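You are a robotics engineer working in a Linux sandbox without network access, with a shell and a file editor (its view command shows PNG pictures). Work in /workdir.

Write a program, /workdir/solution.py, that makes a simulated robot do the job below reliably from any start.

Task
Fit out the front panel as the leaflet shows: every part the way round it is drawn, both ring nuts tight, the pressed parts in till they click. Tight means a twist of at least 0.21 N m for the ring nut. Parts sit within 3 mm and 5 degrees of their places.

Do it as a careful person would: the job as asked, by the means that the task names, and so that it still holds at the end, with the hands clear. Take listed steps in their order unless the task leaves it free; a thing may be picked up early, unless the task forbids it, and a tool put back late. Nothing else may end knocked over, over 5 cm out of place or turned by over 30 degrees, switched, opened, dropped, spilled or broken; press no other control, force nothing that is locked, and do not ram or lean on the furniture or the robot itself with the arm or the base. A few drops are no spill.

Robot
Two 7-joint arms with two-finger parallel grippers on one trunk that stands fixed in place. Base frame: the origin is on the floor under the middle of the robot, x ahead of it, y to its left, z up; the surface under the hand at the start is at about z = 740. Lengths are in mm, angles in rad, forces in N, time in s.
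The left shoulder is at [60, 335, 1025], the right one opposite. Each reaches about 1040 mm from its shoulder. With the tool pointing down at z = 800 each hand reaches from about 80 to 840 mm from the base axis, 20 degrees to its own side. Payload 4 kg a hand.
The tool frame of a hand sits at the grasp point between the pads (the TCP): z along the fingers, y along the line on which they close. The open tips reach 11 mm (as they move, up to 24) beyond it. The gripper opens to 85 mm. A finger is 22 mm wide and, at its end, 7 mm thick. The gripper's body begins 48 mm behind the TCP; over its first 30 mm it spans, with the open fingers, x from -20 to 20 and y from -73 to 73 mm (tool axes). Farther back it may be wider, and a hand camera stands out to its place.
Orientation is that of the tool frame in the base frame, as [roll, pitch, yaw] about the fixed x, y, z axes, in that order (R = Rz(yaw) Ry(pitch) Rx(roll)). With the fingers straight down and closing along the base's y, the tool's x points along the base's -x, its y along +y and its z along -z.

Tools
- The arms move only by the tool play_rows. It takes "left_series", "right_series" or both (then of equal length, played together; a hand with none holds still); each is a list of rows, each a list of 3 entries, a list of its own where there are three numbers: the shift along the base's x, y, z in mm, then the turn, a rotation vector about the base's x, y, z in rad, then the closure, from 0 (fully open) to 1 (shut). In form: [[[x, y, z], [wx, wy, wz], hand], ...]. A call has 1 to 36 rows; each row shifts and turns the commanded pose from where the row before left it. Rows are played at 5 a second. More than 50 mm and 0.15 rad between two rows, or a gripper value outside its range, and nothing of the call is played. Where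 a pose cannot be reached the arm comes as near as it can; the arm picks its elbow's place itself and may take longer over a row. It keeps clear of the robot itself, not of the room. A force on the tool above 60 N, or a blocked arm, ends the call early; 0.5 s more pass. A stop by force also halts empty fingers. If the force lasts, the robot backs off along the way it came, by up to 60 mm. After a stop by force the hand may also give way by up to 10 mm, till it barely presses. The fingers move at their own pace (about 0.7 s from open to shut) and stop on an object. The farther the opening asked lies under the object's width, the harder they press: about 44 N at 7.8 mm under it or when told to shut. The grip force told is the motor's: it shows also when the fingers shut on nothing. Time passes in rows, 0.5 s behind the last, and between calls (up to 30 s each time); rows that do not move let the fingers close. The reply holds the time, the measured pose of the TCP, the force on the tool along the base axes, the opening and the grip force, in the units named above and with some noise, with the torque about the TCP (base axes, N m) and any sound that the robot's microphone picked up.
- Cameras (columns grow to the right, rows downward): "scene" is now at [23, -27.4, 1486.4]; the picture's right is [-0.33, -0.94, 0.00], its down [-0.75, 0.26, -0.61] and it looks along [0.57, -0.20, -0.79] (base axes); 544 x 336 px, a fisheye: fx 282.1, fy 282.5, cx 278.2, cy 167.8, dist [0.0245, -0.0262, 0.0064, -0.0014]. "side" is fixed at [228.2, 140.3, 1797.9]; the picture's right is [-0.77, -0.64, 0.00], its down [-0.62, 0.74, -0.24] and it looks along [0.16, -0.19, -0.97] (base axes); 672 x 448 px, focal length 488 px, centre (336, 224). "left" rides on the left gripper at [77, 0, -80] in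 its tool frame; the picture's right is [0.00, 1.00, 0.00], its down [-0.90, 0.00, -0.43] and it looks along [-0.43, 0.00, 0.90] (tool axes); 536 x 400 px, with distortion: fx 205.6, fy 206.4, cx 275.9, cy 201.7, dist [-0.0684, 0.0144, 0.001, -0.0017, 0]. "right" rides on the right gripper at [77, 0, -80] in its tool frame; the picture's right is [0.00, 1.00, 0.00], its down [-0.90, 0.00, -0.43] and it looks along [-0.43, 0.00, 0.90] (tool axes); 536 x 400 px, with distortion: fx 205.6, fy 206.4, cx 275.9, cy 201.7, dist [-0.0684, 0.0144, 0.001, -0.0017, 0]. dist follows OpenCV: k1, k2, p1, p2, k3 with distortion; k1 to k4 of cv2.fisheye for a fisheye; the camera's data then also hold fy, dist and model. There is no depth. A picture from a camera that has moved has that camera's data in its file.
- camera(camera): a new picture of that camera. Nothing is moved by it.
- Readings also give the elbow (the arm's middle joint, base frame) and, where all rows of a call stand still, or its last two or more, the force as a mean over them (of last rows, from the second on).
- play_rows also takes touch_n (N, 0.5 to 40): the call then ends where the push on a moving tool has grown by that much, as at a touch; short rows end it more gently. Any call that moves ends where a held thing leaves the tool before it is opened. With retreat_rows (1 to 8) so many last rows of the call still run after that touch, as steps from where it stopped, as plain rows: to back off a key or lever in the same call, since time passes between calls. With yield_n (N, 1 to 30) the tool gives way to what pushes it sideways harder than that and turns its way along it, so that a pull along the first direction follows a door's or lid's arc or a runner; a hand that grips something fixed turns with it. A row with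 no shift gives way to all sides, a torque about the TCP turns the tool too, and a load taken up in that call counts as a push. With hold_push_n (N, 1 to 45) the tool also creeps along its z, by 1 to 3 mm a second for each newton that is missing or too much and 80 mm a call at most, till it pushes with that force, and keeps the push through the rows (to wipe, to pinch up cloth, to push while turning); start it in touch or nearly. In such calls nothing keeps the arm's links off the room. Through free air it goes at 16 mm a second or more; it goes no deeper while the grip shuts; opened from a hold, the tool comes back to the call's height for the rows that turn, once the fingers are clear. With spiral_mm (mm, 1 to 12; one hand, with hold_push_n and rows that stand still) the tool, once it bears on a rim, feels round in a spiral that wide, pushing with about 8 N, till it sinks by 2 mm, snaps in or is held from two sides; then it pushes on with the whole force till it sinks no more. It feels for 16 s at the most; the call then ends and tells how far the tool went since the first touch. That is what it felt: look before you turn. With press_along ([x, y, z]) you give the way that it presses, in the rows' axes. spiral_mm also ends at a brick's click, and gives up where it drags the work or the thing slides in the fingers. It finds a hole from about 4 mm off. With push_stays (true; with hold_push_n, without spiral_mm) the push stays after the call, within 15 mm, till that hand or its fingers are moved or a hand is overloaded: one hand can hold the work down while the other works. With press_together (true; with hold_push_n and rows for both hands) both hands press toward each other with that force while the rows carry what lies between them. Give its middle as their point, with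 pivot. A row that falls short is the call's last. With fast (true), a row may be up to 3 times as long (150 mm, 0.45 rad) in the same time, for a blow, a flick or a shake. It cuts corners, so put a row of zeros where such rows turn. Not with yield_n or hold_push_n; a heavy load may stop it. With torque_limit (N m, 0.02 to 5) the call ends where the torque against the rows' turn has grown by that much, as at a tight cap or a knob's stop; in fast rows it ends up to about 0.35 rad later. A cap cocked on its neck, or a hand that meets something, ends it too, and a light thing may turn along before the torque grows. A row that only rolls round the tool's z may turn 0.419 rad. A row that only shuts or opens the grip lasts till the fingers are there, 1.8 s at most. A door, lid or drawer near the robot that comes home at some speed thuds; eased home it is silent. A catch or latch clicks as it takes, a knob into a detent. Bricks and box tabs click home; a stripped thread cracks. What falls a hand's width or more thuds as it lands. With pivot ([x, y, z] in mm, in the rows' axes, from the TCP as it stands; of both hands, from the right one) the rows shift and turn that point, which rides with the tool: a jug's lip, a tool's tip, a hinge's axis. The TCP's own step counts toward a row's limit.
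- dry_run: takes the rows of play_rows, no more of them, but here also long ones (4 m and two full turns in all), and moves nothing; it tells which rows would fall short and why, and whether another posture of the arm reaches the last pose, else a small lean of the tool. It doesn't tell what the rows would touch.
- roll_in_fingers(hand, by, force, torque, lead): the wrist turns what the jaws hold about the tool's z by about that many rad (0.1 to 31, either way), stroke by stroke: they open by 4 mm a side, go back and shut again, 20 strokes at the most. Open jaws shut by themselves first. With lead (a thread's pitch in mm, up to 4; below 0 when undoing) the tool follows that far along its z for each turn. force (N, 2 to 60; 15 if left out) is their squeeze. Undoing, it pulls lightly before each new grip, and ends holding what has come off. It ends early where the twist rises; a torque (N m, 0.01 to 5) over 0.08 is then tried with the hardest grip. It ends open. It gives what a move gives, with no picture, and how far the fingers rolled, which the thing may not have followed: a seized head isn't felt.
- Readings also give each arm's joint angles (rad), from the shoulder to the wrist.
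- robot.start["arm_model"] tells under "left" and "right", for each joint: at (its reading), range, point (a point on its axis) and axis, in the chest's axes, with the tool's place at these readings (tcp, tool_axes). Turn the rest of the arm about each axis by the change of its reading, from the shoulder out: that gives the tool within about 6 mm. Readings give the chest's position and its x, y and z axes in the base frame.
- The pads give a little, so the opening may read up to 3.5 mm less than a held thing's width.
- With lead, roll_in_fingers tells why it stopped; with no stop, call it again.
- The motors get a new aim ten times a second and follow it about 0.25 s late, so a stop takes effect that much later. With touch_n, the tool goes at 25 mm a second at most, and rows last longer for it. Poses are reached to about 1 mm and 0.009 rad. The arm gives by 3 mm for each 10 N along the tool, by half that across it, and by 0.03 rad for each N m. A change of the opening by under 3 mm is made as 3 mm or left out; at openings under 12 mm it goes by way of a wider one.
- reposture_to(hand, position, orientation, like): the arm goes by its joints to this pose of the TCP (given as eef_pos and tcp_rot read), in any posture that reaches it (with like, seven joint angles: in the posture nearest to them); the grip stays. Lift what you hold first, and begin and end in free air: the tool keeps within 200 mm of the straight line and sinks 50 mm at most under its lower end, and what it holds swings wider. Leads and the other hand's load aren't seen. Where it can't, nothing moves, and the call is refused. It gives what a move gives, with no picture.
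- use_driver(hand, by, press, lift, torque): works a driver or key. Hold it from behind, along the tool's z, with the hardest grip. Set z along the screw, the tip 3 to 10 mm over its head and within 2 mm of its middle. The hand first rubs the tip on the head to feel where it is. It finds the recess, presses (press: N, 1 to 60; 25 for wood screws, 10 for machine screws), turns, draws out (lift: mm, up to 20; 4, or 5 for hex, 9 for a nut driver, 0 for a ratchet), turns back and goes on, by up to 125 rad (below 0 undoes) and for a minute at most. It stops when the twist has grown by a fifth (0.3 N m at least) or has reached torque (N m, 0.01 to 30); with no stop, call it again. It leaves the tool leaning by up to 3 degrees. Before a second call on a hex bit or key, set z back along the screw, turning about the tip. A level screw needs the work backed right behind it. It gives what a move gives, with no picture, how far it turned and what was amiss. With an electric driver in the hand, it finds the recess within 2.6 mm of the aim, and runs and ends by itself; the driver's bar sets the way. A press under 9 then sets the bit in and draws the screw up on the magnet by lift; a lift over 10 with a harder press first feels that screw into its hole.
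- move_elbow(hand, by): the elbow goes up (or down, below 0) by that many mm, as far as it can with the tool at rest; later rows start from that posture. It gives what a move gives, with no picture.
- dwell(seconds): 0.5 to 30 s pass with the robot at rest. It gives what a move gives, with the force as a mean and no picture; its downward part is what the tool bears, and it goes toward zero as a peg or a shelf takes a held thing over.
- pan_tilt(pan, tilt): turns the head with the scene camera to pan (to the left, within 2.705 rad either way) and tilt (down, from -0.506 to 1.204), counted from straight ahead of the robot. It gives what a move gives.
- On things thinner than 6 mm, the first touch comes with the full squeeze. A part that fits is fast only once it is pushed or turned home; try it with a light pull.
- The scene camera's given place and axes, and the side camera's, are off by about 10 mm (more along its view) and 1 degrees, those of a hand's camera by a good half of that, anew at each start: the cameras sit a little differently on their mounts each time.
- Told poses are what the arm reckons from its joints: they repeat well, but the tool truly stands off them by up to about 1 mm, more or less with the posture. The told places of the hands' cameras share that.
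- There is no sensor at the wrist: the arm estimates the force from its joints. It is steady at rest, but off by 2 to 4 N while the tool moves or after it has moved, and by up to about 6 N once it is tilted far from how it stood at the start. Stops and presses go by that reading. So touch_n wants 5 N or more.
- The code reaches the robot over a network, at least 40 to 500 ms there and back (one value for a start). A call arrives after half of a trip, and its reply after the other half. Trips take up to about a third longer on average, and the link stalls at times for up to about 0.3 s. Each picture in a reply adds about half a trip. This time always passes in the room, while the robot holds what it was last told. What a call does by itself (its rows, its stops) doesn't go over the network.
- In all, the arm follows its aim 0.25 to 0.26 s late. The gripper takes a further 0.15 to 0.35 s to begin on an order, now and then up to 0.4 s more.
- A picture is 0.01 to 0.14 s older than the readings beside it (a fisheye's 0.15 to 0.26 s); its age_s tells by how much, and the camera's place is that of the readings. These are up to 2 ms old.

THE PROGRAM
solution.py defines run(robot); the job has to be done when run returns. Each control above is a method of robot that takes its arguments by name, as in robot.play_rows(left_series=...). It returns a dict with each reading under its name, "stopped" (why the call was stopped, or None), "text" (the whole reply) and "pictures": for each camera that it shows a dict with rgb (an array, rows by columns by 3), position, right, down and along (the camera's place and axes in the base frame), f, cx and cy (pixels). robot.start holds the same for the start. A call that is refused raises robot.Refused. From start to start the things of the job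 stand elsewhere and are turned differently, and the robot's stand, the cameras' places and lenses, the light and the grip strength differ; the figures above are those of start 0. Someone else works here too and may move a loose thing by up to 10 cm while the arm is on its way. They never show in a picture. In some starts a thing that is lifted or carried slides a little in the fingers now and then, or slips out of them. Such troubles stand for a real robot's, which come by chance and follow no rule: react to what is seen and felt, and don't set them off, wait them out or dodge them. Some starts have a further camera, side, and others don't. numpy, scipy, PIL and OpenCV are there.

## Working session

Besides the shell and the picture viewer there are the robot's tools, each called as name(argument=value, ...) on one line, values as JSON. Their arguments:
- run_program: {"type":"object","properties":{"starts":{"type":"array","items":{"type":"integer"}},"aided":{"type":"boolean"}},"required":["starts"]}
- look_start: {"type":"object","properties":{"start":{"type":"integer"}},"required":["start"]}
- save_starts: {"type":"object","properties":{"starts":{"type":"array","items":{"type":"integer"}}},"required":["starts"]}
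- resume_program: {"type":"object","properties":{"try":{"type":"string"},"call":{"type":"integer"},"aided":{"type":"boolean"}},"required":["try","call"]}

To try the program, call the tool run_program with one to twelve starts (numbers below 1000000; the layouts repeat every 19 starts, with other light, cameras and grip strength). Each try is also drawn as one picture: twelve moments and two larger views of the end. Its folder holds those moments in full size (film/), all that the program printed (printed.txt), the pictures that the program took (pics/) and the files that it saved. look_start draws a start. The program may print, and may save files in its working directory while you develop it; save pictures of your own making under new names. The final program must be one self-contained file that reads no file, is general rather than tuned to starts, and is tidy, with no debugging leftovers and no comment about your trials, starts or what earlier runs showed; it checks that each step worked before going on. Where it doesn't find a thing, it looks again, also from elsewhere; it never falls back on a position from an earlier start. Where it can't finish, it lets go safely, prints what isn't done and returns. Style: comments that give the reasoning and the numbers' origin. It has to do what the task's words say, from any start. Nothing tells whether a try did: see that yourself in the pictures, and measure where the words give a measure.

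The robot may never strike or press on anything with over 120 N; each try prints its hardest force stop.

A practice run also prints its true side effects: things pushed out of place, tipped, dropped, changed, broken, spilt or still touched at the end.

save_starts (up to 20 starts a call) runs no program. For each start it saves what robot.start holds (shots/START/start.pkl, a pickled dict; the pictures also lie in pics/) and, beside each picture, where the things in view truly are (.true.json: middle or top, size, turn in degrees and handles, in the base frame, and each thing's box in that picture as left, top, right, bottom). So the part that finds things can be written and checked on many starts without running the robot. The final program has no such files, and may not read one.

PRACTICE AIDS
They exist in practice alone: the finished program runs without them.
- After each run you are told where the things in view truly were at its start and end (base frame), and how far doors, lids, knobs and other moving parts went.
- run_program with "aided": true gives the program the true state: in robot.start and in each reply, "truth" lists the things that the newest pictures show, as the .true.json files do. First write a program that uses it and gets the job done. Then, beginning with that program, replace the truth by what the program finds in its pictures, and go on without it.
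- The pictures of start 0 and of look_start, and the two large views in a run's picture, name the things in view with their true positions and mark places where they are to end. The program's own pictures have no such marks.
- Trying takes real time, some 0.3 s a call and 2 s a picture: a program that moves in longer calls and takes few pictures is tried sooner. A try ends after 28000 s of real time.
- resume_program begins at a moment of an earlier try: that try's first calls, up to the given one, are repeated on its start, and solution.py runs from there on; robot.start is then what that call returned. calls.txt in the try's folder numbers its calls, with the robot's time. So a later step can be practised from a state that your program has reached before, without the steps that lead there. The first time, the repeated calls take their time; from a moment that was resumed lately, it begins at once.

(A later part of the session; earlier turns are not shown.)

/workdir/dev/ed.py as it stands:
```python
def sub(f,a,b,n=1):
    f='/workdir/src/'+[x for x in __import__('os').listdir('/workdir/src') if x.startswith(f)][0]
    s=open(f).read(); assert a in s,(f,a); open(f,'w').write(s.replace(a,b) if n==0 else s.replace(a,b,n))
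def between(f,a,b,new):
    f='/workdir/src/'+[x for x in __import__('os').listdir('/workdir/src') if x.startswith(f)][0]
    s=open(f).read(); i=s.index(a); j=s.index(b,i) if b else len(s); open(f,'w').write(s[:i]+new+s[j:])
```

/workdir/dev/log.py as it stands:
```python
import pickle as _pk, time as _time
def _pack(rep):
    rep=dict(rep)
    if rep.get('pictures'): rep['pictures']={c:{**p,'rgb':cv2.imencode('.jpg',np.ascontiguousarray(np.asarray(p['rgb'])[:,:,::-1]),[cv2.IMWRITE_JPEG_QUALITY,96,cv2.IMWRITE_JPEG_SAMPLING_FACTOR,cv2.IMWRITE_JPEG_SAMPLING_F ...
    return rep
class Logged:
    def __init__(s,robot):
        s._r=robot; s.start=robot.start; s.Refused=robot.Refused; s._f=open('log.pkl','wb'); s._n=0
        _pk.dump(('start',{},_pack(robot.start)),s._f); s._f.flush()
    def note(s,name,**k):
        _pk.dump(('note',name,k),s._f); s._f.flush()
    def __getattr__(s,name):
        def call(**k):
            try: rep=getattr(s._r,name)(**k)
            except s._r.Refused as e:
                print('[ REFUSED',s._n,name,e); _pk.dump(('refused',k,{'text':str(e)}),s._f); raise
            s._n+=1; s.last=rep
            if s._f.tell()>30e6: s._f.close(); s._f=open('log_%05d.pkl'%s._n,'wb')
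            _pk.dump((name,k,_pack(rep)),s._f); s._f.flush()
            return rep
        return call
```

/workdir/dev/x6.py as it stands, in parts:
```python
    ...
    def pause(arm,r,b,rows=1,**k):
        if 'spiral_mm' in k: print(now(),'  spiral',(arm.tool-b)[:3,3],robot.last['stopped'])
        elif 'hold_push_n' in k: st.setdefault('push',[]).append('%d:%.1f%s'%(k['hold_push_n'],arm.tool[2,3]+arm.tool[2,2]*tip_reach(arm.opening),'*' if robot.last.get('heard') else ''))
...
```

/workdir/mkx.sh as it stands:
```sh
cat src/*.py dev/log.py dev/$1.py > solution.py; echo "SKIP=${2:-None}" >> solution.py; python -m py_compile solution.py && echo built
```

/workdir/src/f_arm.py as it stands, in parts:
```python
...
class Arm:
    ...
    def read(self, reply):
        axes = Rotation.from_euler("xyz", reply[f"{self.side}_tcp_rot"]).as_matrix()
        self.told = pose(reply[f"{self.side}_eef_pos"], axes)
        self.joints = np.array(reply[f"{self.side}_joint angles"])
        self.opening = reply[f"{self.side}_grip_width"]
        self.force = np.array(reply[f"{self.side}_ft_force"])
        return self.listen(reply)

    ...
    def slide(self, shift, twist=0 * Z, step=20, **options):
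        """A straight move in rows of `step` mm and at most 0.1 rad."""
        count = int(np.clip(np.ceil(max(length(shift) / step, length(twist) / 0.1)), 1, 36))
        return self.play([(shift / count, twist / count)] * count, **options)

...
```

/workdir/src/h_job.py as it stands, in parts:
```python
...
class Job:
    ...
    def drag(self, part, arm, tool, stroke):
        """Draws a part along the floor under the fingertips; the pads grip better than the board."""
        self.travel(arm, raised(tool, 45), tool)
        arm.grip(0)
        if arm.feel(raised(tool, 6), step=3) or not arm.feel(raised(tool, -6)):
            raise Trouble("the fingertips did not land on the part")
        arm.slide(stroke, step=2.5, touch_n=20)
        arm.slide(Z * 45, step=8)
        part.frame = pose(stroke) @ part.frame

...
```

```bash
cd /workdir; cut -c1-170 runs/015_start18/trace.txt; ls -la runs/015_start18 | head; ls runs/015_start18/pics | wc -l
```

```text
[1032    3 c31] cal left [398.2 -59.7 754.7] yaw 0.25 [ 0.4 -6.2  5.7] [  2.2   4.6 -14.7]
[1104    5 c60] cal right [398.  -60.1 754.7] yaw 0.20 [-5.   2.  12.6] [-9.7  1.5  3. ]
[1104   67 c100] survey 10 missing [] extra []
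[1104   88 c107] see dust cap at [-116.4   25.8    8. ] tilt 90 yaw -150.6 b 0.47 TRUE d[ 0.6 -0.2  0. ] tilt 90 yaw -60.0
[1104   92 c107]   drag left [-124.4   27.8   40. ] [-29.    7.8   0. ]
[1266   99 c128] see dust cap at [-117.9   25.1    8. ] tilt 90 yaw 31.8 b 0.43 TRUE d[ 1.1  0.1 -0. ] tilt 90 yaw -60.0
[1266  103 c128]   drag left [-123.9   27.1   40. ] [-29.    7.8   0. ]
[1313  116 c155] see dust cap at [-118.1   25.2    7.9] tilt 90 yaw -149.7 b 0.45 TRUE d[ 0.9  0.2 -0.1] tilt 90 yaw -60.0
[1313  120 c155]   drag left [-124.1   27.2   39.9] [-29.    7.8   0. ]
[1371  132 c182] see dust cap at [-118.2   25.2    7.9] tilt 90 yaw 30.2 b 0.47 TRUE d[ 0.8  0.2 -0.1] tilt 90 yaw -60.0
[1371  136 c182]   drag left [-124.2   27.2   40. ] [-29.    7.8   0. ]
[1428  148 c209] see dust cap at [-118.4   25.4    7.9] tilt 90 yaw 29.3 b 0.47 TRUE d[ 0.6  0.4 -0.1] tilt 90 yaw -60.0
[1428  152 c209]   drag left [-124.4   27.4   39.9] [-29.    7.8   0. ]
[1486  160 c228] see dust cap at [-123.    23.9    7.9] tilt 90 yaw -155.9 b 0.45 TRUE d[ 1.  -0.1 -0.1] tilt 90 yaw -66.0
[1486  164 c228]   drag left [-125.    25.9   39.9] [-26.  15.   0.]
[1534  176 c256] see dust cap at [-123.4   24.2    7.9] tilt 90 yaw -154.7 b 0.41 TRUE d[ 0.6  0.2 -0.1] tilt 90 yaw -66.0
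[1534  180 c256]   drag left [-125.4   26.2   39.9] [-26.  15.   0.]
[1592  187 c274] see dust cap at [-133.3   22.8    7.9] tilt 90 yaw 13.2 b 0.40 TRUE d[ 0.7  0.8 -0.1] tilt 90 yaw 104.0
[1592  194 c274]   shift l ROUGH o31 0/-166>0/60 drop 0.0 cost 2.16 [ -89. -125.]
[1623  194 c282]   picked: refit [-0.  0. -0.] w 21.1/21.0
[1623  194 c288]   held d [0. 0. 0.] turn [0. 0. 0.] reg [0. 0. 0.]  TRUE d[-0.8 -0.1 -0.4] tilt 89 yaw -27.0
[1623  194 c289]   let go at [-0.6 -0.5 -0.1] F [-0.7  0.4  6.2]
[1649  210 c300] see dust cap at [ -80.2 -130.4    7.9] tilt 90 yaw 60.5 b 0.62 TRUE d[-0.2  0.6 -0.1] tilt 90 yaw -29.0
[1649  211 c300]   fit r  o26 55/151>35/122 drop 4.0 cost 3.00 
[1692  212 c312]   picked: refit [ 0.3  0.3 -0. ] w 15.3/16.0
[1692  212 c317]   held d [0.5 0.  0.1] turn [ 0.2 -0.  -0.8] reg [ 0.8  0.1 -0.6]  TRUE d[0.8 0.8 0.5] tilt 1 yaw 17.0
[1692  212 c321]   let go at [0.3 0.2 4.3] F [2.2 0.7 3.6]
[1716  215 c331] see dust cap at [-72.3 -39.7  38.4] tilt 0 yaw 119.0 b 0.87 TRUE d[-0.3  0.3 -1.1] tilt 0 yaw 16.0
[1738  215 c342]   pressed 10:60.3 15:60.2 20:60.0 25:59.0*
Stopped: enough
Not done: vent louvre, rocker switch, current meter, green lamp, yellow lamp, white scale ring, blue scale ring, pointer knob, pointer knob
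total 8996
drwxr-xr-x  4 agent agent    4096 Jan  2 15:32 .
drwxr-xr-x 33 agent agent    4096 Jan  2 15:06 ..
-rw-r--r--  1 agent agent   16485 Jan  1  1970 calls.txt
drwxr-xr-x  2 agent agent    4096 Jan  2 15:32 film
-rw-r--r--  1 agent agent 1453071 Jan  1  1970 film.png
-rw-r--r--  1 agent agent 7605720 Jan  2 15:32 log.pkl
drwxr-xr-x  2 agent agent    4096 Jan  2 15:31 pics
-rw-r--r--  1 agent agent     126 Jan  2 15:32 printed.txt
-rw-r--r--  1 agent agent  103996 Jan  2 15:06 solution.py
150
```

```bash
cd /workdir && python dev/calls.py runs/015_start18 108 120 | cut -c1-200; echo; python dev/calls.py runs/015_start18 210 222 | cut -c1-200;  echo; python dev/calls.py runs/015_start18 257 268 | cut -c1-200; ls runs/015_start18/pics | head -5
```

```text
108 play_r l 1x[0. 0. 9.] c0.00 {} -> [287.5 -31.3 834.6] F [-1.5  0.8  1.4] w 85.3    
109 repost l  -> [282.3 -31.5 836.2] F [-0.3  0.3  1. ] w 85.3    
110 repost l  -> [278.2 -32.3 837.6] F [-1.3 -0.1  0.9] w 85.3    
111 repost l  -> [273.9 -32.2 839.2] F [-0.4  0.1  2.5] w 85.3    
112 play_r l 1x[0. 0. 0.] c1.00 {} -> [274.  -32.2 839.4] F [-0.4  0.   2.6] w 0.0    
113 play_r l 13x[-0. -0. -3.] c1.00 {'touch_n': 7} -> [273.7 -32.3 800.2] F [-2.3  0.1  1.6] w 0.0    
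114 play_r l 8x[ 0.  -0.  -1.4] c1.00 {'touch_n': 7} -> [273.9 -32.7 794.3] F [0.3 0.5 3.7] w 0.0  stopped in row 7 (left hand): the force on the tool changed by as much  
115 play_r l 12x[-2.4  0.6  0. ] c1.00 {'touch_n': 20} -> [244.6 -24.9 794.1] F [ 1.3 -0.7  1.5] w 0.0    
116 play_r l 6x[0.  0.  7.5] c1.00 {} -> [245.3 -25.  839.5] F [-0.5  0.4  1.3] w 0.0    
117 play_r l 1x[ 0.   0.  15.2] c1.00 {} -> [245.3 -25.4 855. ] F [-0.9  1.5  1.2] w 0.0    
118 repost l  -> [280.   -6.6 854.3] F [-0.7  0.9  1. ] w 0.0    
119 repost l  -> [315.3  12.4 854.4] F [0.2 0.1 1. ] w 0.0    
120 play_r l 1x[  0.1  -0.2 -17.7] c1.00 {} -> [315.3  12.  837.4] F [-0.7  1.1  1.5] w 0.0    

210 repost l  -> [278.4 -32.  837.8] F [-0.3  0.1  0.8] w 84.8    
211 repost l  -> [274.  -32.7 839.7] F [-0.4  1.2  0.7] w 84.8    
212 play_r l 1x[0. 0. 0.] c1.00 {} -> [274.1 -32.8 839.8] F [-0.3  1.2  0.6] w 0.0    
213 play_r l 14x[-0.  -0.  -2.8] c1.00 {'touch_n': 7} -> [273.4 -32.6 800.4] F [0.1 0.1 2.3] w 0.0    
214 play_r l 8x[ 0.  -0.  -1.5] c1.00 {'touch_n': 7} -> [273.1 -33.  794.3] F [ 0.  -0.4  1.5] w 0.0  stopped in row 8 (left hand): the force on the tool changed by as much  
215 play_r l 12x[-2.4  0.6  0. ] c1.00 {'touch_n': 20} -> [244.4 -25.9 794.3] F [0.9 0.3 2.1] w 0.0    
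216 play_r l 6x[0.  0.  7.5] c1.00 {} -> [244.8 -25.3 839. ] F [-0.2  0.4  0.4] w 0.0    
217 play_r l 1x[ 0.   0.  15.7] c1.00 {} -> [245.3 -26.1 855.1] F [-0.6 -0.3  1.2] w 0.0    
218 repost l  -> [279.7  -6.5 854.6] F [-0.6 -0.6  1.1] w 0.0    
219 repost l  -> [312.8  11.8 854.7] F [-0.7 -0.4  2.4] w 0.0    
220 play_r l 1x[  0.5   0.1 -18. ] c1.00 {} -> [313.8  11.8 837. ] F [0.  0.4 2.9] w 0.0    
221 play_r l 1x[0. 0. 0.] c0.00 {} -> [313.5  12.  836.7] F [-0.3 -1.   0.8] w 85.3    
222 camera {'camera': 'left'} 

257 repost l  -> [275.8 -33.5 837.9] F [-0.2 -0.2  1. ] w 85.3    
258 repost l  -> [272.8 -34.2 839.8] F [0.1 0.  2.3] w 85.3    
259 play_r l 1x[0. 0. 0.] c1.00 {} -> [272.8 -34.1 839.6] F [ 0.3 -0.1  2.2] w 0.0    
260 play_r l 13x[-0. -0. -3.] c1.00 {'touch_n': 7} -> [272.7 -34.2 800.6] F [ 0.9 -0.5  2.5] w 0.0    
261 play_r l 8x[ 0.   0.  -1.5] c1.00 {'touch_n': 7} -> [272.8 -34.1 794.2] F [-0.3  0.2  2.7] w 0.0  stopped in row 8 (left hand): the force on the tool changed by as much  
262 play_r l 12x[-2.2  1.2  0. ] c1.00 {'touch_n': 20} -> [245.8 -19.6 794. ] F [ 1.1 -0.5  1.3] w 0.0    
263 play_r l 6x[0.  0.  7.5] c1.00 {} -> [246.3 -19.4 839.3] F [0.3 0.7 1.2] w 0.0    
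264 play_r l 1x[ 0.   0.  15.4] c1.00 {} -> [246.3 -19.2 854.5] F [ 0.5 -0.3  0.3] w 0.0    
265 repost l  -> [278.7  -0.7 854.6] F [-1.1 -0.6  0.9] w 0.0    
266 repost l  -> [311.3  17.9 854.9] F [-1.5 -0.8  0.8] w 0.0    
267 play_r l 1x[  0.1  -0.1 -18.2] c1.00 {} -> [311.3  18.  836. ] F [-0.5 -0.1  2.8] w 0.0    
268 play_r l 1x[0. 0. 0.] c0.00 {} -> [311.4  17.8 836.2] F [-0.7 -0.1  2.8] w 85.3    
436_left.json
436_left.png
438_scene.json
438_scene.png
448_left.json
```

```bash
cd /workdir && python - <<'EOF'
exec(open('/workdir/dev/ed.py').read())
sub('h_','''        arm.slide(stroke, step=2.5, touch_n=20)
''','''        arm.pause(3, hold_push_n=8)
        arm.slide(stroke, step=2.5, hold_push_n=8)
''')
EOF
sh mkx.sh x6
```

```text
built
```

run_program(starts=[20,23,24,25,26,28,29,30,32,33,34,36], aided=true)

```text
start 20: the program ran to its end; ended at 2829 s after 1135 calls; force stops 0; side effects: none; picture: runs/016_start20/film.png
truly, at the start (base frame, mm): black insulating ring middle [423.0, -105.0, 759.0], turned -90.0 degrees; red insulating ring middle [423.0, -175.0, 759.0], turned -90.0 degrees; vent louvre middle [574.0, 262.0, 765.0], turned 88.0 degrees; current meter middle [511.0, 393.0, 754.0], turned -179.0 degrees; rocker switch middle [455.0, 229.0, 762.0], turned 155.0 degrees; green lamp middle [370.0, 378.0, 746.0], turned 48.0 degrees; yellow lamp middle [463.0, -85.0, 761.0], turned 51.0 degrees; dust cap middle [386.0, 385.0, 748.0], turned 147.0 degrees; dust cap middle [327.0, 46.0, 763.0], turned -18.0 degrees; white scale ring middle [567.0, -115.0, 759.0], turned 163.0 degrees; blue scale ring middle [571.0, -188.0, 759.0], turned -4.0 degrees; pointer knob middle [386.0, -111.0, 763.0], turned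 -89.0 degrees; pointer knob middle [411.0, -58.0, 763.0], turned 70.0 degrees; ring nut middle [423.0, -245.0, 760.0], turned -90.0 degrees; ring nut middle [503.0, -245.0, 760.0], turned -90.0 degrees; panel plate middle [498.0, 40.0, 783.0], turned -90.0 degrees
truly, at the end (base frame, mm): black insulating ring middle [427.0, 80.0, 787.0], turned -110.0 degrees; red insulating ring middle [428.0, 1.0, 787.0], turned -94.0 degrees; vent louvre middle [489.0, 40.0, 787.0], turned -90.0 degrees; current meter middle [579.0, 62.0, 780.0], turned -90.0 degrees; rocker switch middle [539.0, 40.0, 782.0], turned -90.0 degrees; green lamp middle [579.0, 14.0, 782.0], turned 20.0 degrees; yellow lamp middle [579.0, -12.0, 782.0], turned -92.0 degrees; dust cap middle [427.0, 0.0, 804.0], turned -141.0 degrees; dust cap middle [427.0, 80.0, 804.0], turned 26.0 degrees; white scale ring middle [539.0, 82.0, 787.0], turned -89.0 degrees; blue scale ring middle [539.0, -2.0, 787.0], turned -89.0 degrees; pointer knob middle [539.0, 82.0, 800.0], turned -88.0 degrees; pointer knob middle [539.0, -2.0, 800.0], turned -90.0 degrees; ring nut middle [427.0, 80.0, 797.0], turned -99.0 degrees; ring nut middle [427.0, 0.0, 797.0], turned -84.0 degrees
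dust cap: there is no clear way for the hand; looking again
dust cap: there is no clear way for the hand; looking again
vent louvre: the part does not go in; looking again
yellow lamp: it did not click; looking again
The panel is fitted out. 5 [2819  447 c1135]

start 23: the program ran to its end; ended at 2350 s after 1027 calls; force stops 0; side effects: none; picture: runs/016_start23/film.png
truly, at the start (base frame, mm): black insulating ring middle [473.0, -105.0, 759.0], turned -90.0 degrees; red insulating ring middle [473.0, -175.0, 759.0], turned -90.0 degrees; vent louvre middle [628.0, 338.0, 765.0], turned 108.0 degrees; current meter middle [588.0, 174.0, 768.0], turned 148.0 degrees; rocker switch middle [504.0, 276.0, 762.0], turned -173.0 degrees; green lamp middle [535.0, 155.0, 761.0], turned -85.0 degrees; yellow lamp middle [400.0, 345.0, 761.0], turned -145.0 degrees; dust cap middle [582.0, 240.0, 763.0], turned 40.0 degrees; dust cap middle [383.0, 174.0, 763.0], turned 11.0 degrees; white scale ring middle [633.0, -105.0, 759.0], turned -90.0 degrees; blue scale ring middle [633.0, -175.0, 759.0], turned -90.0 degrees; pointer knob middle [400.0, -142.0, 763.0], turned 33.0 degrees; pointer knob middle [516.0, -340.0, 748.0], turned 151.0 degrees; ring nut middle [473.0, -245.0, 760.0], turned -90.0 degrees; ring nut middle [553.0, -245.0, 760.0], turned -90.0 degrees; panel plate middle [548.0, 40.0, 783.0], turned -90.0 degrees
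truly, at the end (base frame, mm): black insulating ring middle [476.0, 81.0, 787.0], turned -84.0 degrees; red insulating ring middle [477.0, 0.0, 787.0], turned -94.0 degrees; vent louvre middle [539.0, 40.0, 787.0], turned -90.0 degrees; current meter middle [629.0, 63.0, 780.0], turned -90.0 degrees; rocker switch middle [589.0, 40.0, 782.0], turned -89.0 degrees; green lamp middle [629.0, 15.0, 782.0], turned -46.0 degrees; yellow lamp middle [629.0, -11.0, 782.0], turned -102.0 degrees; dust cap middle [477.0, 0.0, 804.0], turned -107.0 degrees; dust cap middle [477.0, 80.0, 804.0], turned -53.0 degrees; white scale ring middle [589.0, 82.0, 787.0], turned -90.0 degrees; blue scale ring middle [589.0, -2.0, 787.0], turned -84.0 degrees; pointer knob middle [589.0, -2.0, 800.0], turned -89.0 degrees; pointer knob middle [589.0, 82.0, 800.0], turned -89.0 degrees; ring nut middle [477.0, 80.0, 797.0], turned -95.0 degrees; ring nut middle [477.0, 0.0, 797.0], turned -106.0 degrees
ring nut: the part left the fingers; looking again
vent louvre: the part does not go in; looking again
The panel is fitted out. 3 [2341  462 c1026]

start 24: the program ran to its end; ended at 1982 s after 963 calls; force stops 0; side effects: none; picture: runs/016_start24/film.png
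truly, at the start (base frame, mm): black insulating ring middle [388.0, -73.0, 759.0], turned 88.0 degrees; red insulating ring middle [373.0, -125.0, 759.0], turned -90.0 degrees; vent louvre middle [525.0, 280.0, 765.0], turned -90.0 degrees; current meter middle [411.0, 200.0, 768.0], turned -133.0 degrees; rocker switch middle [286.0, 249.0, 762.0], turned -56.0 degrees; green lamp middle [426.0, 382.0, 761.0], turned -159.0 degrees; yellow lamp middle [380.0, 424.0, 746.0], turned -144.0 degrees; dust cap middle [472.0, 346.0, 763.0], turned -71.0 degrees; dust cap middle [280.0, 425.0, 748.0], turned -71.0 degrees; white scale ring middle [533.0, -55.0, 759.0], turned -90.0 degrees; blue scale ring middle [533.0, -125.0, 759.0], turned -90.0 degrees; pointer knob middle [564.0, -200.0, 763.0], turned -179.0 degrees; pointer knob middle [288.0, -166.0, 763.0], turned 13.0 degrees; ring nut middle [390.0, -213.0, 760.0], turned 77.0 degrees; ring nut middle [453.0, -195.0, 760.0], turned -90.0 degrees; panel plate middle [448.0, 90.0, 783.0], turned -90.0 degrees
truly, at the end (base frame, mm): black insulating ring middle [376.0, 130.0, 787.0], turned 81.0 degrees; red insulating ring middle [377.0, 50.0, 787.0], turned -90.0 degrees; vent louvre middle [439.0, 90.0, 787.0], turned -90.0 degrees; current meter middle [529.0, 112.0, 780.0], turned -90.0 degrees; rocker switch middle [489.0, 90.0, 782.0], turned -90.0 degrees; green lamp middle [529.0, 64.0, 782.0], turned -94.0 degrees; yellow lamp middle [528.0, 38.0, 782.0], turned -172.0 degrees; dust cap middle [377.0, 130.0, 804.0], turned -86.0 degrees; dust cap middle [376.0, 50.0, 804.0], turned -126.0 degrees; white scale ring middle [489.0, 132.0, 787.0], turned -90.0 degrees; blue scale ring middle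 [488.0, 48.0, 787.0], turned -91.0 degrees; pointer knob middle [489.0, 132.0, 800.0], turned -91.0 degrees; pointer knob middle [488.0, 48.0, 800.0], turned -90.0 degrees; ring nut middle [377.0, 130.0, 797.0], turned 70.0 degrees; ring nut middle [376.0, 50.0, 797.0], turned -93.0 degrees
dust cap: the part left the fingers; looking again
The panel is fitted out. 2 [1969  402 c963]

start 25: the program ran to its end; ended at 2230 s after 938 calls; force stops 0; side effects: none; picture: runs/016_start25/film.png
truly, at the start (base frame, mm): black insulating ring middle [365.0, -267.0, 759.0], turned 87.0 degrees; red insulating ring middle [373.0, -325.0, 759.0], turned -90.0 degrees; vent louvre middle [509.0, 198.0, 765.0], turned -120.0 degrees; current meter middle [407.0, 245.0, 753.0], turned 83.0 degrees; rocker switch middle [294.0, 245.0, 747.0], turned 82.0 degrees; green lamp middle [477.0, -223.0, 761.0], turned 14.0 degrees; yellow lamp middle [445.0, 13.0, 761.0], turned -143.0 degrees; dust cap middle [309.0, -136.0, 763.0], turned -52.0 degrees; dust cap middle [344.0, -2.0, 763.0], turned -98.0 degrees; white scale ring middle [533.0, -255.0, 759.0], turned -90.0 degrees; blue scale ring middle [516.0, -341.0, 759.0], turned -126.0 degrees; pointer knob middle [473.0, -484.0, 748.0], turned 131.0 degrees; pointer knob middle [301.0, -77.0, 763.0], turned -18.0 degrees; ring nut middle [373.0, -395.0, 760.0], turned -90.0 degrees; ring nut middle [453.0, -395.0, 760.0], turned -90.0 degrees; panel plate middle [448.0, -110.0, 783.0], turned -90.0 degrees
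truly, at the end (base frame, mm): black insulating ring middle [376.0, -69.0, 787.0], turned 86.0 degrees; red insulating ring middle [376.0, -151.0, 787.0], turned -94.0 degrees; vent louvre middle [438.0, -110.0, 787.0], turned -90.0 degrees; current meter middle [528.0, -88.0, 780.0], turned -90.0 degrees; rocker switch middle [488.0, -110.0, 782.0], turned -90.0 degrees; green lamp middle [528.0, -136.0, 782.0], turned -114.0 degrees; yellow lamp middle [528.0, -162.0, 782.0], turned -57.0 degrees; dust cap middle [376.0, -150.0, 804.0], turned 69.0 degrees; dust cap middle [376.0, -70.0, 804.0], turned -38.0 degrees; white scale ring middle [488.0, -68.0, 787.0], turned -91.0 degrees; blue scale ring middle [488.0, -152.0, 787.0], turned -89.0 degrees; pointer knob middle [488.0, -68.0, 800.0], turned -89.0 degrees; pointer knob middle [488.0, -152.0, 800.0], turned -91.0 degrees; ring nut middle [376.0, -70.0, 797.0], turned -89.0 degrees; ring nut middle [376.0, -150.0, 797.0], turned -106.0 degrees
The panel is fitted out. 1 [2222  436 c938]

start 26: the program ran to its end; ended at 2405 s after 1012 calls; force stops 0; side effects: none; picture: runs/016_start26/film.png
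truly, at the start (base frame, mm): black insulating ring middle [375.0, -222.0, 759.0], turned 47.0 degrees; red insulating ring middle [373.0, -275.0, 759.0], turned -90.0 degrees; vent louvre middle [550.0, 106.0, 765.0], turned 89.0 degrees; current meter middle [352.0, 290.0, 754.0], turned 156.0 degrees; rocker switch middle [445.0, 163.0, 762.0], turned 11.0 degrees; green lamp middle [432.0, 277.0, 746.0], turned 177.0 degrees; yellow lamp middle [311.0, -5.0, 761.0], turned -98.0 degrees; dust cap middle [290.0, 113.0, 763.0], turned -170.0 degrees; dust cap middle [335.0, 79.0, 763.0], turned -179.0 degrees; white scale ring middle [520.0, -217.0, 759.0], turned 167.0 degrees; blue scale ring middle [533.0, -275.0, 759.0], turned -90.0 degrees; pointer knob middle [293.0, -131.0, 763.0], turned -125.0 degrees; pointer knob middle [319.0, -229.0, 763.0], turned -128.0 degrees; ring nut middle [373.0, -345.0, 760.0], turned -90.0 degrees; ring nut middle [438.0, -335.0, 760.0], turned 35.0 degrees; panel plate middle [448.0, -60.0, 783.0], turned -90.0 degrees
truly, at the end (base frame, mm): black insulating ring middle [377.0, -19.0, 787.0], turned 44.0 degrees; red insulating ring middle [377.0, -100.0, 787.0], turned -96.0 degrees; vent louvre middle [439.0, -60.0, 787.0], turned -90.0 degrees; current meter middle [529.0, -37.0, 780.0], turned -90.0 degrees; rocker switch middle [489.0, -59.0, 782.0], turned -90.0 degrees; green lamp middle [529.0, -85.0, 782.0], turned -143.0 degrees; yellow lamp middle [529.0, -111.0, 782.0], turned 157.0 degrees; dust cap middle [377.0, -20.0, 804.0], turned 149.0 degrees; dust cap middle [377.0, -100.0, 804.0], turned 140.0 degrees; white scale ring middle [489.0, -17.0, 787.0], turned -90.0 degrees; blue scale ring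 middle [489.0, -101.0, 787.0], turned -90.0 degrees; pointer knob middle [489.0, -101.0, 800.0], turned -92.0 degrees; pointer knob middle [489.0, -17.0, 800.0], turned -90.0 degrees; ring nut middle [377.0, -20.0, 797.0], turned -99.0 degrees; ring nut middle [377.0, -100.0, 797.0], turned 20.0 degrees
The panel is fitted out. 1 [2396  406 c1012]

start 28: the program ran to its end; ended at 2168 s after 1033 calls; force stops 0; side effects: none; picture: runs/016_start28/film.png
truly, at the start (base frame, mm): black insulating ring middle [375.0, -119.0, 759.0], turned -102.0 degrees; red insulating ring middle [373.0, -175.0, 759.0], turned -90.0 degrees; vent louvre middle [515.0, 357.0, 765.0], turned -7.0 degrees; current meter middle [357.0, 408.0, 753.0], turned -29.0 degrees; rocker switch middle [319.0, 322.0, 762.0], turned 12.0 degrees; green lamp middle [282.0, -132.0, 761.0], turned -23.0 degrees; yellow lamp middle [291.0, 388.0, 746.0], turned 15.0 degrees; dust cap middle [482.0, 215.0, 763.0], turned -4.0 degrees; dust cap middle [265.0, 238.0, 763.0], turned -172.0 degrees; white scale ring middle [533.0, -105.0, 759.0], turned -90.0 degrees; blue scale ring middle [533.0, -175.0, 759.0], turned -90.0 degrees; pointer knob middle [491.0, 165.0, 763.0], turned -174.0 degrees; pointer knob middle [406.0, -317.0, 748.0], turned 141.0 degrees; ring nut middle [367.0, -260.0, 760.0], turned -45.0 degrees; ring nut middle [453.0, -245.0, 760.0], turned -90.0 degrees; panel plate middle [448.0, 40.0, 783.0], turned -90.0 degrees
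truly, at the end (base frame, mm): black insulating ring middle [375.0, 80.0, 787.0], turned -93.0 degrees; red insulating ring middle [377.0, 0.0, 787.0], turned -89.0 degrees; vent louvre middle [438.0, 40.0, 787.0], turned -90.0 degrees; current meter middle [528.0, 62.0, 780.0], turned -90.0 degrees; rocker switch middle [488.0, 40.0, 782.0], turned -90.0 degrees; green lamp middle [528.0, 14.0, 782.0], turned 70.0 degrees; yellow lamp middle [528.0, -12.0, 782.0], turned -174.0 degrees; dust cap middle [376.0, 0.0, 804.0], turned 50.0 degrees; dust cap middle [376.0, 80.0, 804.0], turned -133.0 degrees; white scale ring middle [488.0, 82.0, 787.0], turned -90.0 degrees; blue scale ring middle [488.0, -2.0, 787.0], turned -89.0 degrees; pointer knob middle [488.0, -2.0, 800.0], turned -90.0 degrees; pointer knob middle [488.0, 82.0, 800.0], turned -87.0 degrees; ring nut middle [376.0, 0.0, 797.0], turned -42.0 degrees; ring nut middle [376.0, 80.0, 797.0], turned -101.0 degrees
rocker switch: a move fell short; looking again
rocker switch: a move fell short; looking again
rocker switch: a move fell short; looking again
The panel is fitted out. 4 [2155  423 c1027]

start 29: the program ran to its end; ended at 2460 s after 1127 calls; force stops 1, the hardest at 60 N; side effects: none; picture: runs/016_start29/film.png
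truly, at the start (base frame, mm): black insulating ring middle [373.0, -105.0, 759.0], turned -90.0 degrees; red insulating ring middle [373.0, -175.0, 759.0], turned -90.0 degrees; vent louvre middle [516.0, 304.0, 765.0], turned 89.0 degrees; current meter middle [311.0, 297.0, 768.0], turned -155.0 degrees; rocker switch middle [457.0, 315.0, 762.0], turned -37.0 degrees; green lamp middle [417.0, -98.0, 761.0], turned 140.0 degrees; yellow lamp middle [310.0, 378.0, 746.0], turned -41.0 degrees; dust cap middle [389.0, 419.0, 748.0], turned -79.0 degrees; dust cap middle [392.0, 345.0, 763.0], turned 110.0 degrees; white scale ring middle [524.0, -109.0, 759.0], turned 85.0 degrees; blue scale ring middle [535.0, -163.0, 759.0], turned 138.0 degrees; pointer knob middle [283.0, -122.0, 763.0], turned 101.0 degrees; pointer knob middle [601.0, -214.0, 763.0], turned -137.0 degrees; ring nut middle [373.0, -245.0, 760.0], turned -90.0 degrees; ring nut middle [453.0, -245.0, 760.0], turned -90.0 degrees; panel plate middle [448.0, 40.0, 783.0], turned -90.0 degrees
truly, at the end (base frame, mm): black insulating ring middle [377.0, 81.0, 787.0], turned -94.0 degrees; red insulating ring middle [377.0, 0.0, 787.0], turned -91.0 degrees; vent louvre middle [439.0, 40.0, 787.0], turned -90.0 degrees; current meter middle [529.0, 62.0, 780.0], turned -90.0 degrees; rocker switch middle [489.0, 40.0, 782.0], turned -90.0 degrees; green lamp middle [529.0, 14.0, 782.0], turned -165.0 degrees; yellow lamp middle [529.0, -12.0, 782.0], turned -103.0 degrees; dust cap middle [377.0, 80.0, 804.0], turned -47.0 degrees; dust cap middle [377.0, 0.0, 804.0], turned 44.0 degrees; white scale ring middle [489.0, 82.0, 787.0], turned -89.0 degrees; blue scale ring middle [489.0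, -2.0, 787.0], turned -90.0 degrees; pointer knob middle [489.0, -2.0, 800.0], turned -87.0 degrees; pointer knob middle [489.0, 82.0, 800.0], turned -92.0 degrees; ring nut middle [377.0, 80.0, 797.0], turned -105.0 degrees; ring nut middle [377.0, 0.0, 797.0], turned -95.0 degrees
dust cap: the part is no longer where it was; looking again
vent louvre: the part left the fingers; looking again
rocker switch: the part left the fingers; looking again
rocker switch: stopped in row 1 (left hand): the force on the tool passed its limit at 60 
The panel is fitted out. 5 [2443  469 c1127]

start 30: the program ran to its end; ended at 2063 s after 952 calls; force stops 0; side effects: none; picture: runs/016_start30/film.png
truly, at the start (base frame, mm): black insulating ring middle [435.0, -173.0, 759.0], turned 72.0 degrees; red insulating ring middle [433.0, -236.0, 759.0], turned 165.0 degrees; vent louvre middle [577.0, 250.0, 765.0], turned 81.0 degrees; current meter middle [371.0, 355.0, 753.0], turned -140.0 degrees; rocker switch middle [428.0, 343.0, 747.0], turned 84.0 degrees; green lamp middle [332.0, 113.0, 761.0], turned 159.0 degrees; yellow lamp middle [469.0, 92.0, 761.0], turned 27.0 degrees; dust cap middle [509.0, 224.0, 763.0], turned -173.0 degrees; dust cap middle [467.0, 342.0, 748.0], turned 19.0 degrees; white scale ring middle [583.0, -155.0, 759.0], turned -90.0 degrees; blue scale ring middle [583.0, -225.0, 759.0], turned -90.0 degrees; pointer knob middle [331.0, -68.0, 763.0], turned -56.0 degrees; pointer knob middle [348.0, -225.0, 763.0], turned 34.0 degrees; ring nut middle [423.0, -295.0, 760.0], turned -90.0 degrees; ring nut middle [529.0, -292.0, 760.0], turned -120.0 degrees; panel plate middle [498.0, -10.0, 783.0], turned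 -90.0 degrees
truly, at the end (base frame, mm): black insulating ring middle [427.0, 30.0, 787.0], turned 70.0 degrees; red insulating ring middle [426.0, -50.0, 787.0], turned 171.0 degrees; vent louvre middle [489.0, -10.0, 787.0], turned -90.0 degrees; current meter middle [579.0, 12.0, 780.0], turned -90.0 degrees; rocker switch middle [539.0, -10.0, 782.0], turned -90.0 degrees; green lamp middle [579.0, -36.0, 782.0], turned 33.0 degrees; yellow lamp middle [579.0, -62.0, 782.0], turned -54.0 degrees; dust cap middle [426.0, 30.0, 804.0], turned -80.0 degrees; dust cap middle [427.0, -50.0, 804.0], turned -174.0 degrees; white scale ring middle [538.0, 32.0, 787.0], turned -88.0 degrees; blue scale ring middle [539.0, -52.0, 787.0], turned -90.0 degrees; pointer knob middle [539.0, -52.0, 800.0], turned -87.0 degrees; pointer knob middle [538.0, 32.0, 800.0], turned -90.0 degrees; ring nut middle [426.0, 30.0, 797.0], turned -87.0 degrees; ring nut middle [427.0, -50.0, 797.0], turned -134.0 degrees
green lamp: it did not click; looking again
The panel is fitted out. 2 [2057  416 c952]

start 32: the program ran to its end; ended at 1980 s after 924 calls; force stops 0; side effects: none; picture: runs/016_start32/film.png
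truly, at the start (base frame, mm): black insulating ring middle [423.0, -155.0, 759.0], turned -90.0 degrees; red insulating ring middle [423.0, -225.0, 759.0], turned -90.0 degrees; vent louvre middle [609.0, 173.0, 765.0], turned -109.0 degrees; current meter middle [488.0, 332.0, 761.0], turned -77.0 degrees; rocker switch middle [342.0, 51.0, 762.0], turned 170.0 degrees; green lamp middle [395.0, -109.0, 761.0], turned 75.0 degrees; yellow lamp middle [537.0, 268.0, 761.0], turned 105.0 degrees; dust cap middle [341.0, 261.0, 763.0], turned -39.0 degrees; dust cap middle [419.0, 326.0, 748.0], turned 106.0 degrees; white scale ring middle [565.0, -137.0, 759.0], turned -56.0 degrees; blue scale ring middle [583.0, -225.0, 759.0], turned -90.0 degrees; pointer knob middle [351.0, -62.0, 763.0], turned -51.0 degrees; pointer knob middle [328.0, -123.0, 763.0], turned 57.0 degrees; ring nut middle [423.0, -295.0, 760.0], turned -90.0 degrees; ring nut middle [503.0, -295.0, 760.0], turned -90.0 degrees; panel plate middle [498.0, -10.0, 783.0], turned -90.0 degrees
truly, at the end (base frame, mm): black insulating ring middle [426.0, 30.0, 787.0], turned -87.0 degrees; red insulating ring middle [427.0, -51.0, 787.0], turned -94.0 degrees; vent louvre middle [489.0, -11.0, 787.0], turned -90.0 degrees; current meter middle [579.0, 11.0, 780.0], turned -90.0 degrees; rocker switch middle [539.0, -11.0, 782.0], turned -90.0 degrees; green lamp middle [579.0, -37.0, 782.0], turned -46.0 degrees; yellow lamp middle [579.0, -63.0, 782.0], turned -140.0 degrees; dust cap middle [427.0, 29.0, 804.0], turned -110.0 degrees; dust cap middle [427.0, -51.0, 804.0], turned 166.0 degrees; white scale ring middle [539.0, 31.0, 787.0], turned -93.0 degrees; blue scale ring middle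 [539.0, -53.0, 787.0], turned -87.0 degrees; pointer knob middle [539.0, -53.0, 800.0], turned -88.0 degrees; pointer knob middle [539.0, 31.0, 800.0], turned -88.0 degrees; ring nut middle [427.0, 29.0, 797.0], turned -104.0 degrees; ring nut middle [427.0, -51.0, 797.0], turned -96.0 degrees
The panel is fitted out. 1 [1973  369 c924]

start 33: the program ran to its end; ended at 2268 s after 946 calls; force stops 0; side effects: none; picture: runs/016_start33/film.png
truly, at the start (base frame, mm): black insulating ring middle [423.0, -255.0, 759.0], turned -90.0 degrees; red insulating ring middle [423.0, -325.0, 759.0], turned -90.0 degrees; vent louvre middle [607.0, 173.0, 765.0], turned 174.0 degrees; current meter middle [480.0, 237.0, 753.0], turned -108.0 degrees; rocker switch middle [374.0, 143.0, 762.0], turned -136.0 degrees; green lamp middle [424.0, 150.0, 761.0], turned -34.0 degrees; yellow lamp middle [357.0, -150.0, 761.0], turned -127.0 degrees; dust cap middle [335.0, 228.0, 748.0], turned -108.0 degrees; dust cap middle [322.0, 79.0, 763.0], turned -47.0 degrees; white scale ring middle [565.0, -255.0, 759.0], turned -120.0 degrees; blue scale ring middle [583.0, -325.0, 759.0], turned -90.0 degrees; pointer knob middle [335.0, -194.0, 763.0], turned 136.0 degrees; pointer knob middle [382.0, -234.0, 763.0], turned 149.0 degrees; ring nut middle [410.0, -380.0, 760.0], turned 51.0 degrees; ring nut middle [503.0, -395.0, 760.0], turned -90.0 degrees; panel plate middle [498.0, -110.0, 783.0], turned -90.0 degrees
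truly, at the end (base frame, mm): black insulating ring middle [426.0, -70.0, 787.0], turned -89.0 degrees; red insulating ring middle [426.0, -150.0, 787.0], turned -85.0 degrees; vent louvre middle [488.0, -110.0, 787.0], turned -90.0 degrees; current meter middle [578.0, -88.0, 780.0], turned -90.0 degrees; rocker switch middle [538.0, -110.0, 782.0], turned -90.0 degrees; green lamp middle [578.0, -136.0, 782.0], turned -111.0 degrees; yellow lamp middle [578.0, -162.0, 782.0], turned 170.0 degrees; dust cap middle [426.0, -150.0, 804.0], turned -144.0 degrees; dust cap middle [426.0, -70.0, 804.0], turned -90.0 degrees; white scale ring middle [538.0, -68.0, 787.0], turned -89.0 degrees; blue scale ring middle [538.0, -152.0, 787.0], turned -90.0 degrees; pointer knob middle [538.0, -68.0, 800.0], turned -88.0 degrees; pointer knob middle [538.0, -152.0, 800.0], turned -89.0 degrees; ring nut middle [426.0, -70.0, 797.0], turned 40.0 degrees; ring nut middle [426.0, -150.0, 797.0], turned -98.0 degrees
The panel is fitted out. 1 [2260  380 c941]

start 34: the program ran to its end; ended at 2015 s after 925 calls; force stops 0; side effects: none; picture: runs/016_start34/film.png
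truly, at the start (base frame, mm): black insulating ring middle [323.0, -55.0, 759.0], turned -90.0 degrees; red insulating ring middle [340.0, -138.0, 759.0], turned 158.0 degrees; vent louvre middle [479.0, 359.0, 765.0], turned -152.0 degrees; current meter middle [245.0, 14.0, 768.0], turned 108.0 degrees; rocker switch middle [371.0, 389.0, 762.0], turned 48.0 degrees; green lamp middle [222.0, 254.0, 761.0], turned -128.0 degrees; yellow lamp middle [213.0, 84.0, 761.0], turned -91.0 degrees; dust cap middle [229.0, 200.0, 763.0], turned -49.0 degrees; dust cap middle [261.0, 275.0, 763.0], turned 121.0 degrees; white scale ring middle [483.0, -55.0, 759.0], turned -90.0 degrees; blue scale ring middle [483.0, -125.0, 759.0], turned -90.0 degrees; pointer knob middle [263.0, -208.0, 763.0], turned 44.0 degrees; pointer knob middle [470.0, -173.0, 763.0], turned 166.0 degrees; ring nut middle [323.0, -195.0, 760.0], turned -90.0 degrees; ring nut middle [403.0, -195.0, 760.0], turned -90.0 degrees; panel plate middle [398.0, 90.0, 783.0], turned -90.0 degrees
truly, at the end (base frame, mm): black insulating ring middle [325.0, 130.0, 787.0], turned -89.0 degrees; red insulating ring middle [325.0, 50.0, 787.0], turned 159.0 degrees; vent louvre middle [388.0, 90.0, 787.0], turned -90.0 degrees; current meter middle [478.0, 113.0, 780.0], turned -90.0 degrees; rocker switch middle [438.0, 90.0, 782.0], turned -90.0 degrees; green lamp middle [478.0, 65.0, 782.0], turned -143.0 degrees; yellow lamp middle [478.0, 39.0, 782.0], turned -98.0 degrees; dust cap middle [326.0, 50.0, 804.0], turned -125.0 degrees; dust cap middle [326.0, 130.0, 804.0], turned 128.0 degrees; white scale ring middle [438.0, 132.0, 787.0], turned -89.0 degrees; blue scale ring middle [438.0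, 48.0, 787.0], turned -91.0 degrees; pointer knob middle [438.0, 48.0, 800.0], turned -93.0 degrees; pointer knob middle [438.0, 132.0, 800.0], turned -89.0 degrees; ring nut middle [326.0, 130.0, 797.0], turned -95.0 degrees; ring nut middle [326.0, 50.0, 797.0], turned -103.0 degrees
The panel is fitted out. 1 [2009  363 c925]

start 36: the program ran to its end; ended at 2041 s after 957 calls; force stops 0; side effects: none; picture: runs/016_start36/film.png
truly, at the start (base frame, mm): black insulating ring middle [475.0, -168.0, 759.0], turned 71.0 degrees; red insulating ring middle [473.0, -225.0, 759.0], turned -90.0 degrees; vent louvre middle [638.0, 216.0, 765.0], turned 5.0 degrees; current meter middle [404.0, 304.0, 768.0], turned 82.0 degrees; rocker switch middle [475.0, 364.0, 747.0], turned 50.0 degrees; green lamp middle [515.0, 325.0, 746.0], turned 156.0 degrees; yellow lamp middle [409.0, 81.0, 761.0], turned 9.0 degrees; dust cap middle [585.0, 302.0, 763.0], turned 81.0 degrees; dust cap middle [589.0, 129.0, 763.0], turned 126.0 degrees; white scale ring middle [633.0, -155.0, 759.0], turned -90.0 degrees; blue scale ring middle [633.0, -225.0, 759.0], turned -90.0 degrees; pointer knob middle [428.0, -122.0, 763.0], turned 28.0 degrees; pointer knob middle [678.0, -257.0, 763.0], turned -21.0 degrees; ring nut middle [464.0, -309.0, 760.0], turned -64.0 degrees; ring nut middle [545.0, -314.0, 760.0], turned 43.0 degrees; panel plate middle [548.0, -10.0, 783.0], turned -90.0 degrees
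truly, at the end (base frame, mm): black insulating ring middle [477.0, 30.0, 787.0], turned 71.0 degrees; red insulating ring middle [477.0, -50.0, 787.0], turned -87.0 degrees; vent louvre middle [539.0, -10.0, 787.0], turned -90.0 degrees; current meter middle [629.0, 12.0, 780.0], turned -90.0 degrees; rocker switch middle [589.0, -10.0, 782.0], turned -90.0 degrees; green lamp middle [629.0, -36.0, 782.0], turned 105.0 degrees; yellow lamp middle [629.0, -62.0, 782.0], turned -123.0 degrees; dust cap middle [477.0, 30.0, 804.0], turned 60.0 degrees; dust cap middle [477.0, -50.0, 804.0], turned 45.0 degrees; white scale ring middle [589.0, 32.0, 787.0], turned -90.0 degrees; blue scale ring middle [589.0, -52.0, 787.0], turned -89.0 degrees; pointer knob middle [589.0, -52.0, 800.0], turned -90.0 degrees; pointer knob middle [589.0, 32.0, 800.0], turned -91.0 degrees; ring nut middle [477.0, 30.0, 797.0], turned -66.0 degrees; ring nut middle [477.0, -50.0, 797.0], turned 28.0 degrees
The panel is fitted out. 1 [2031  438 c954]
```

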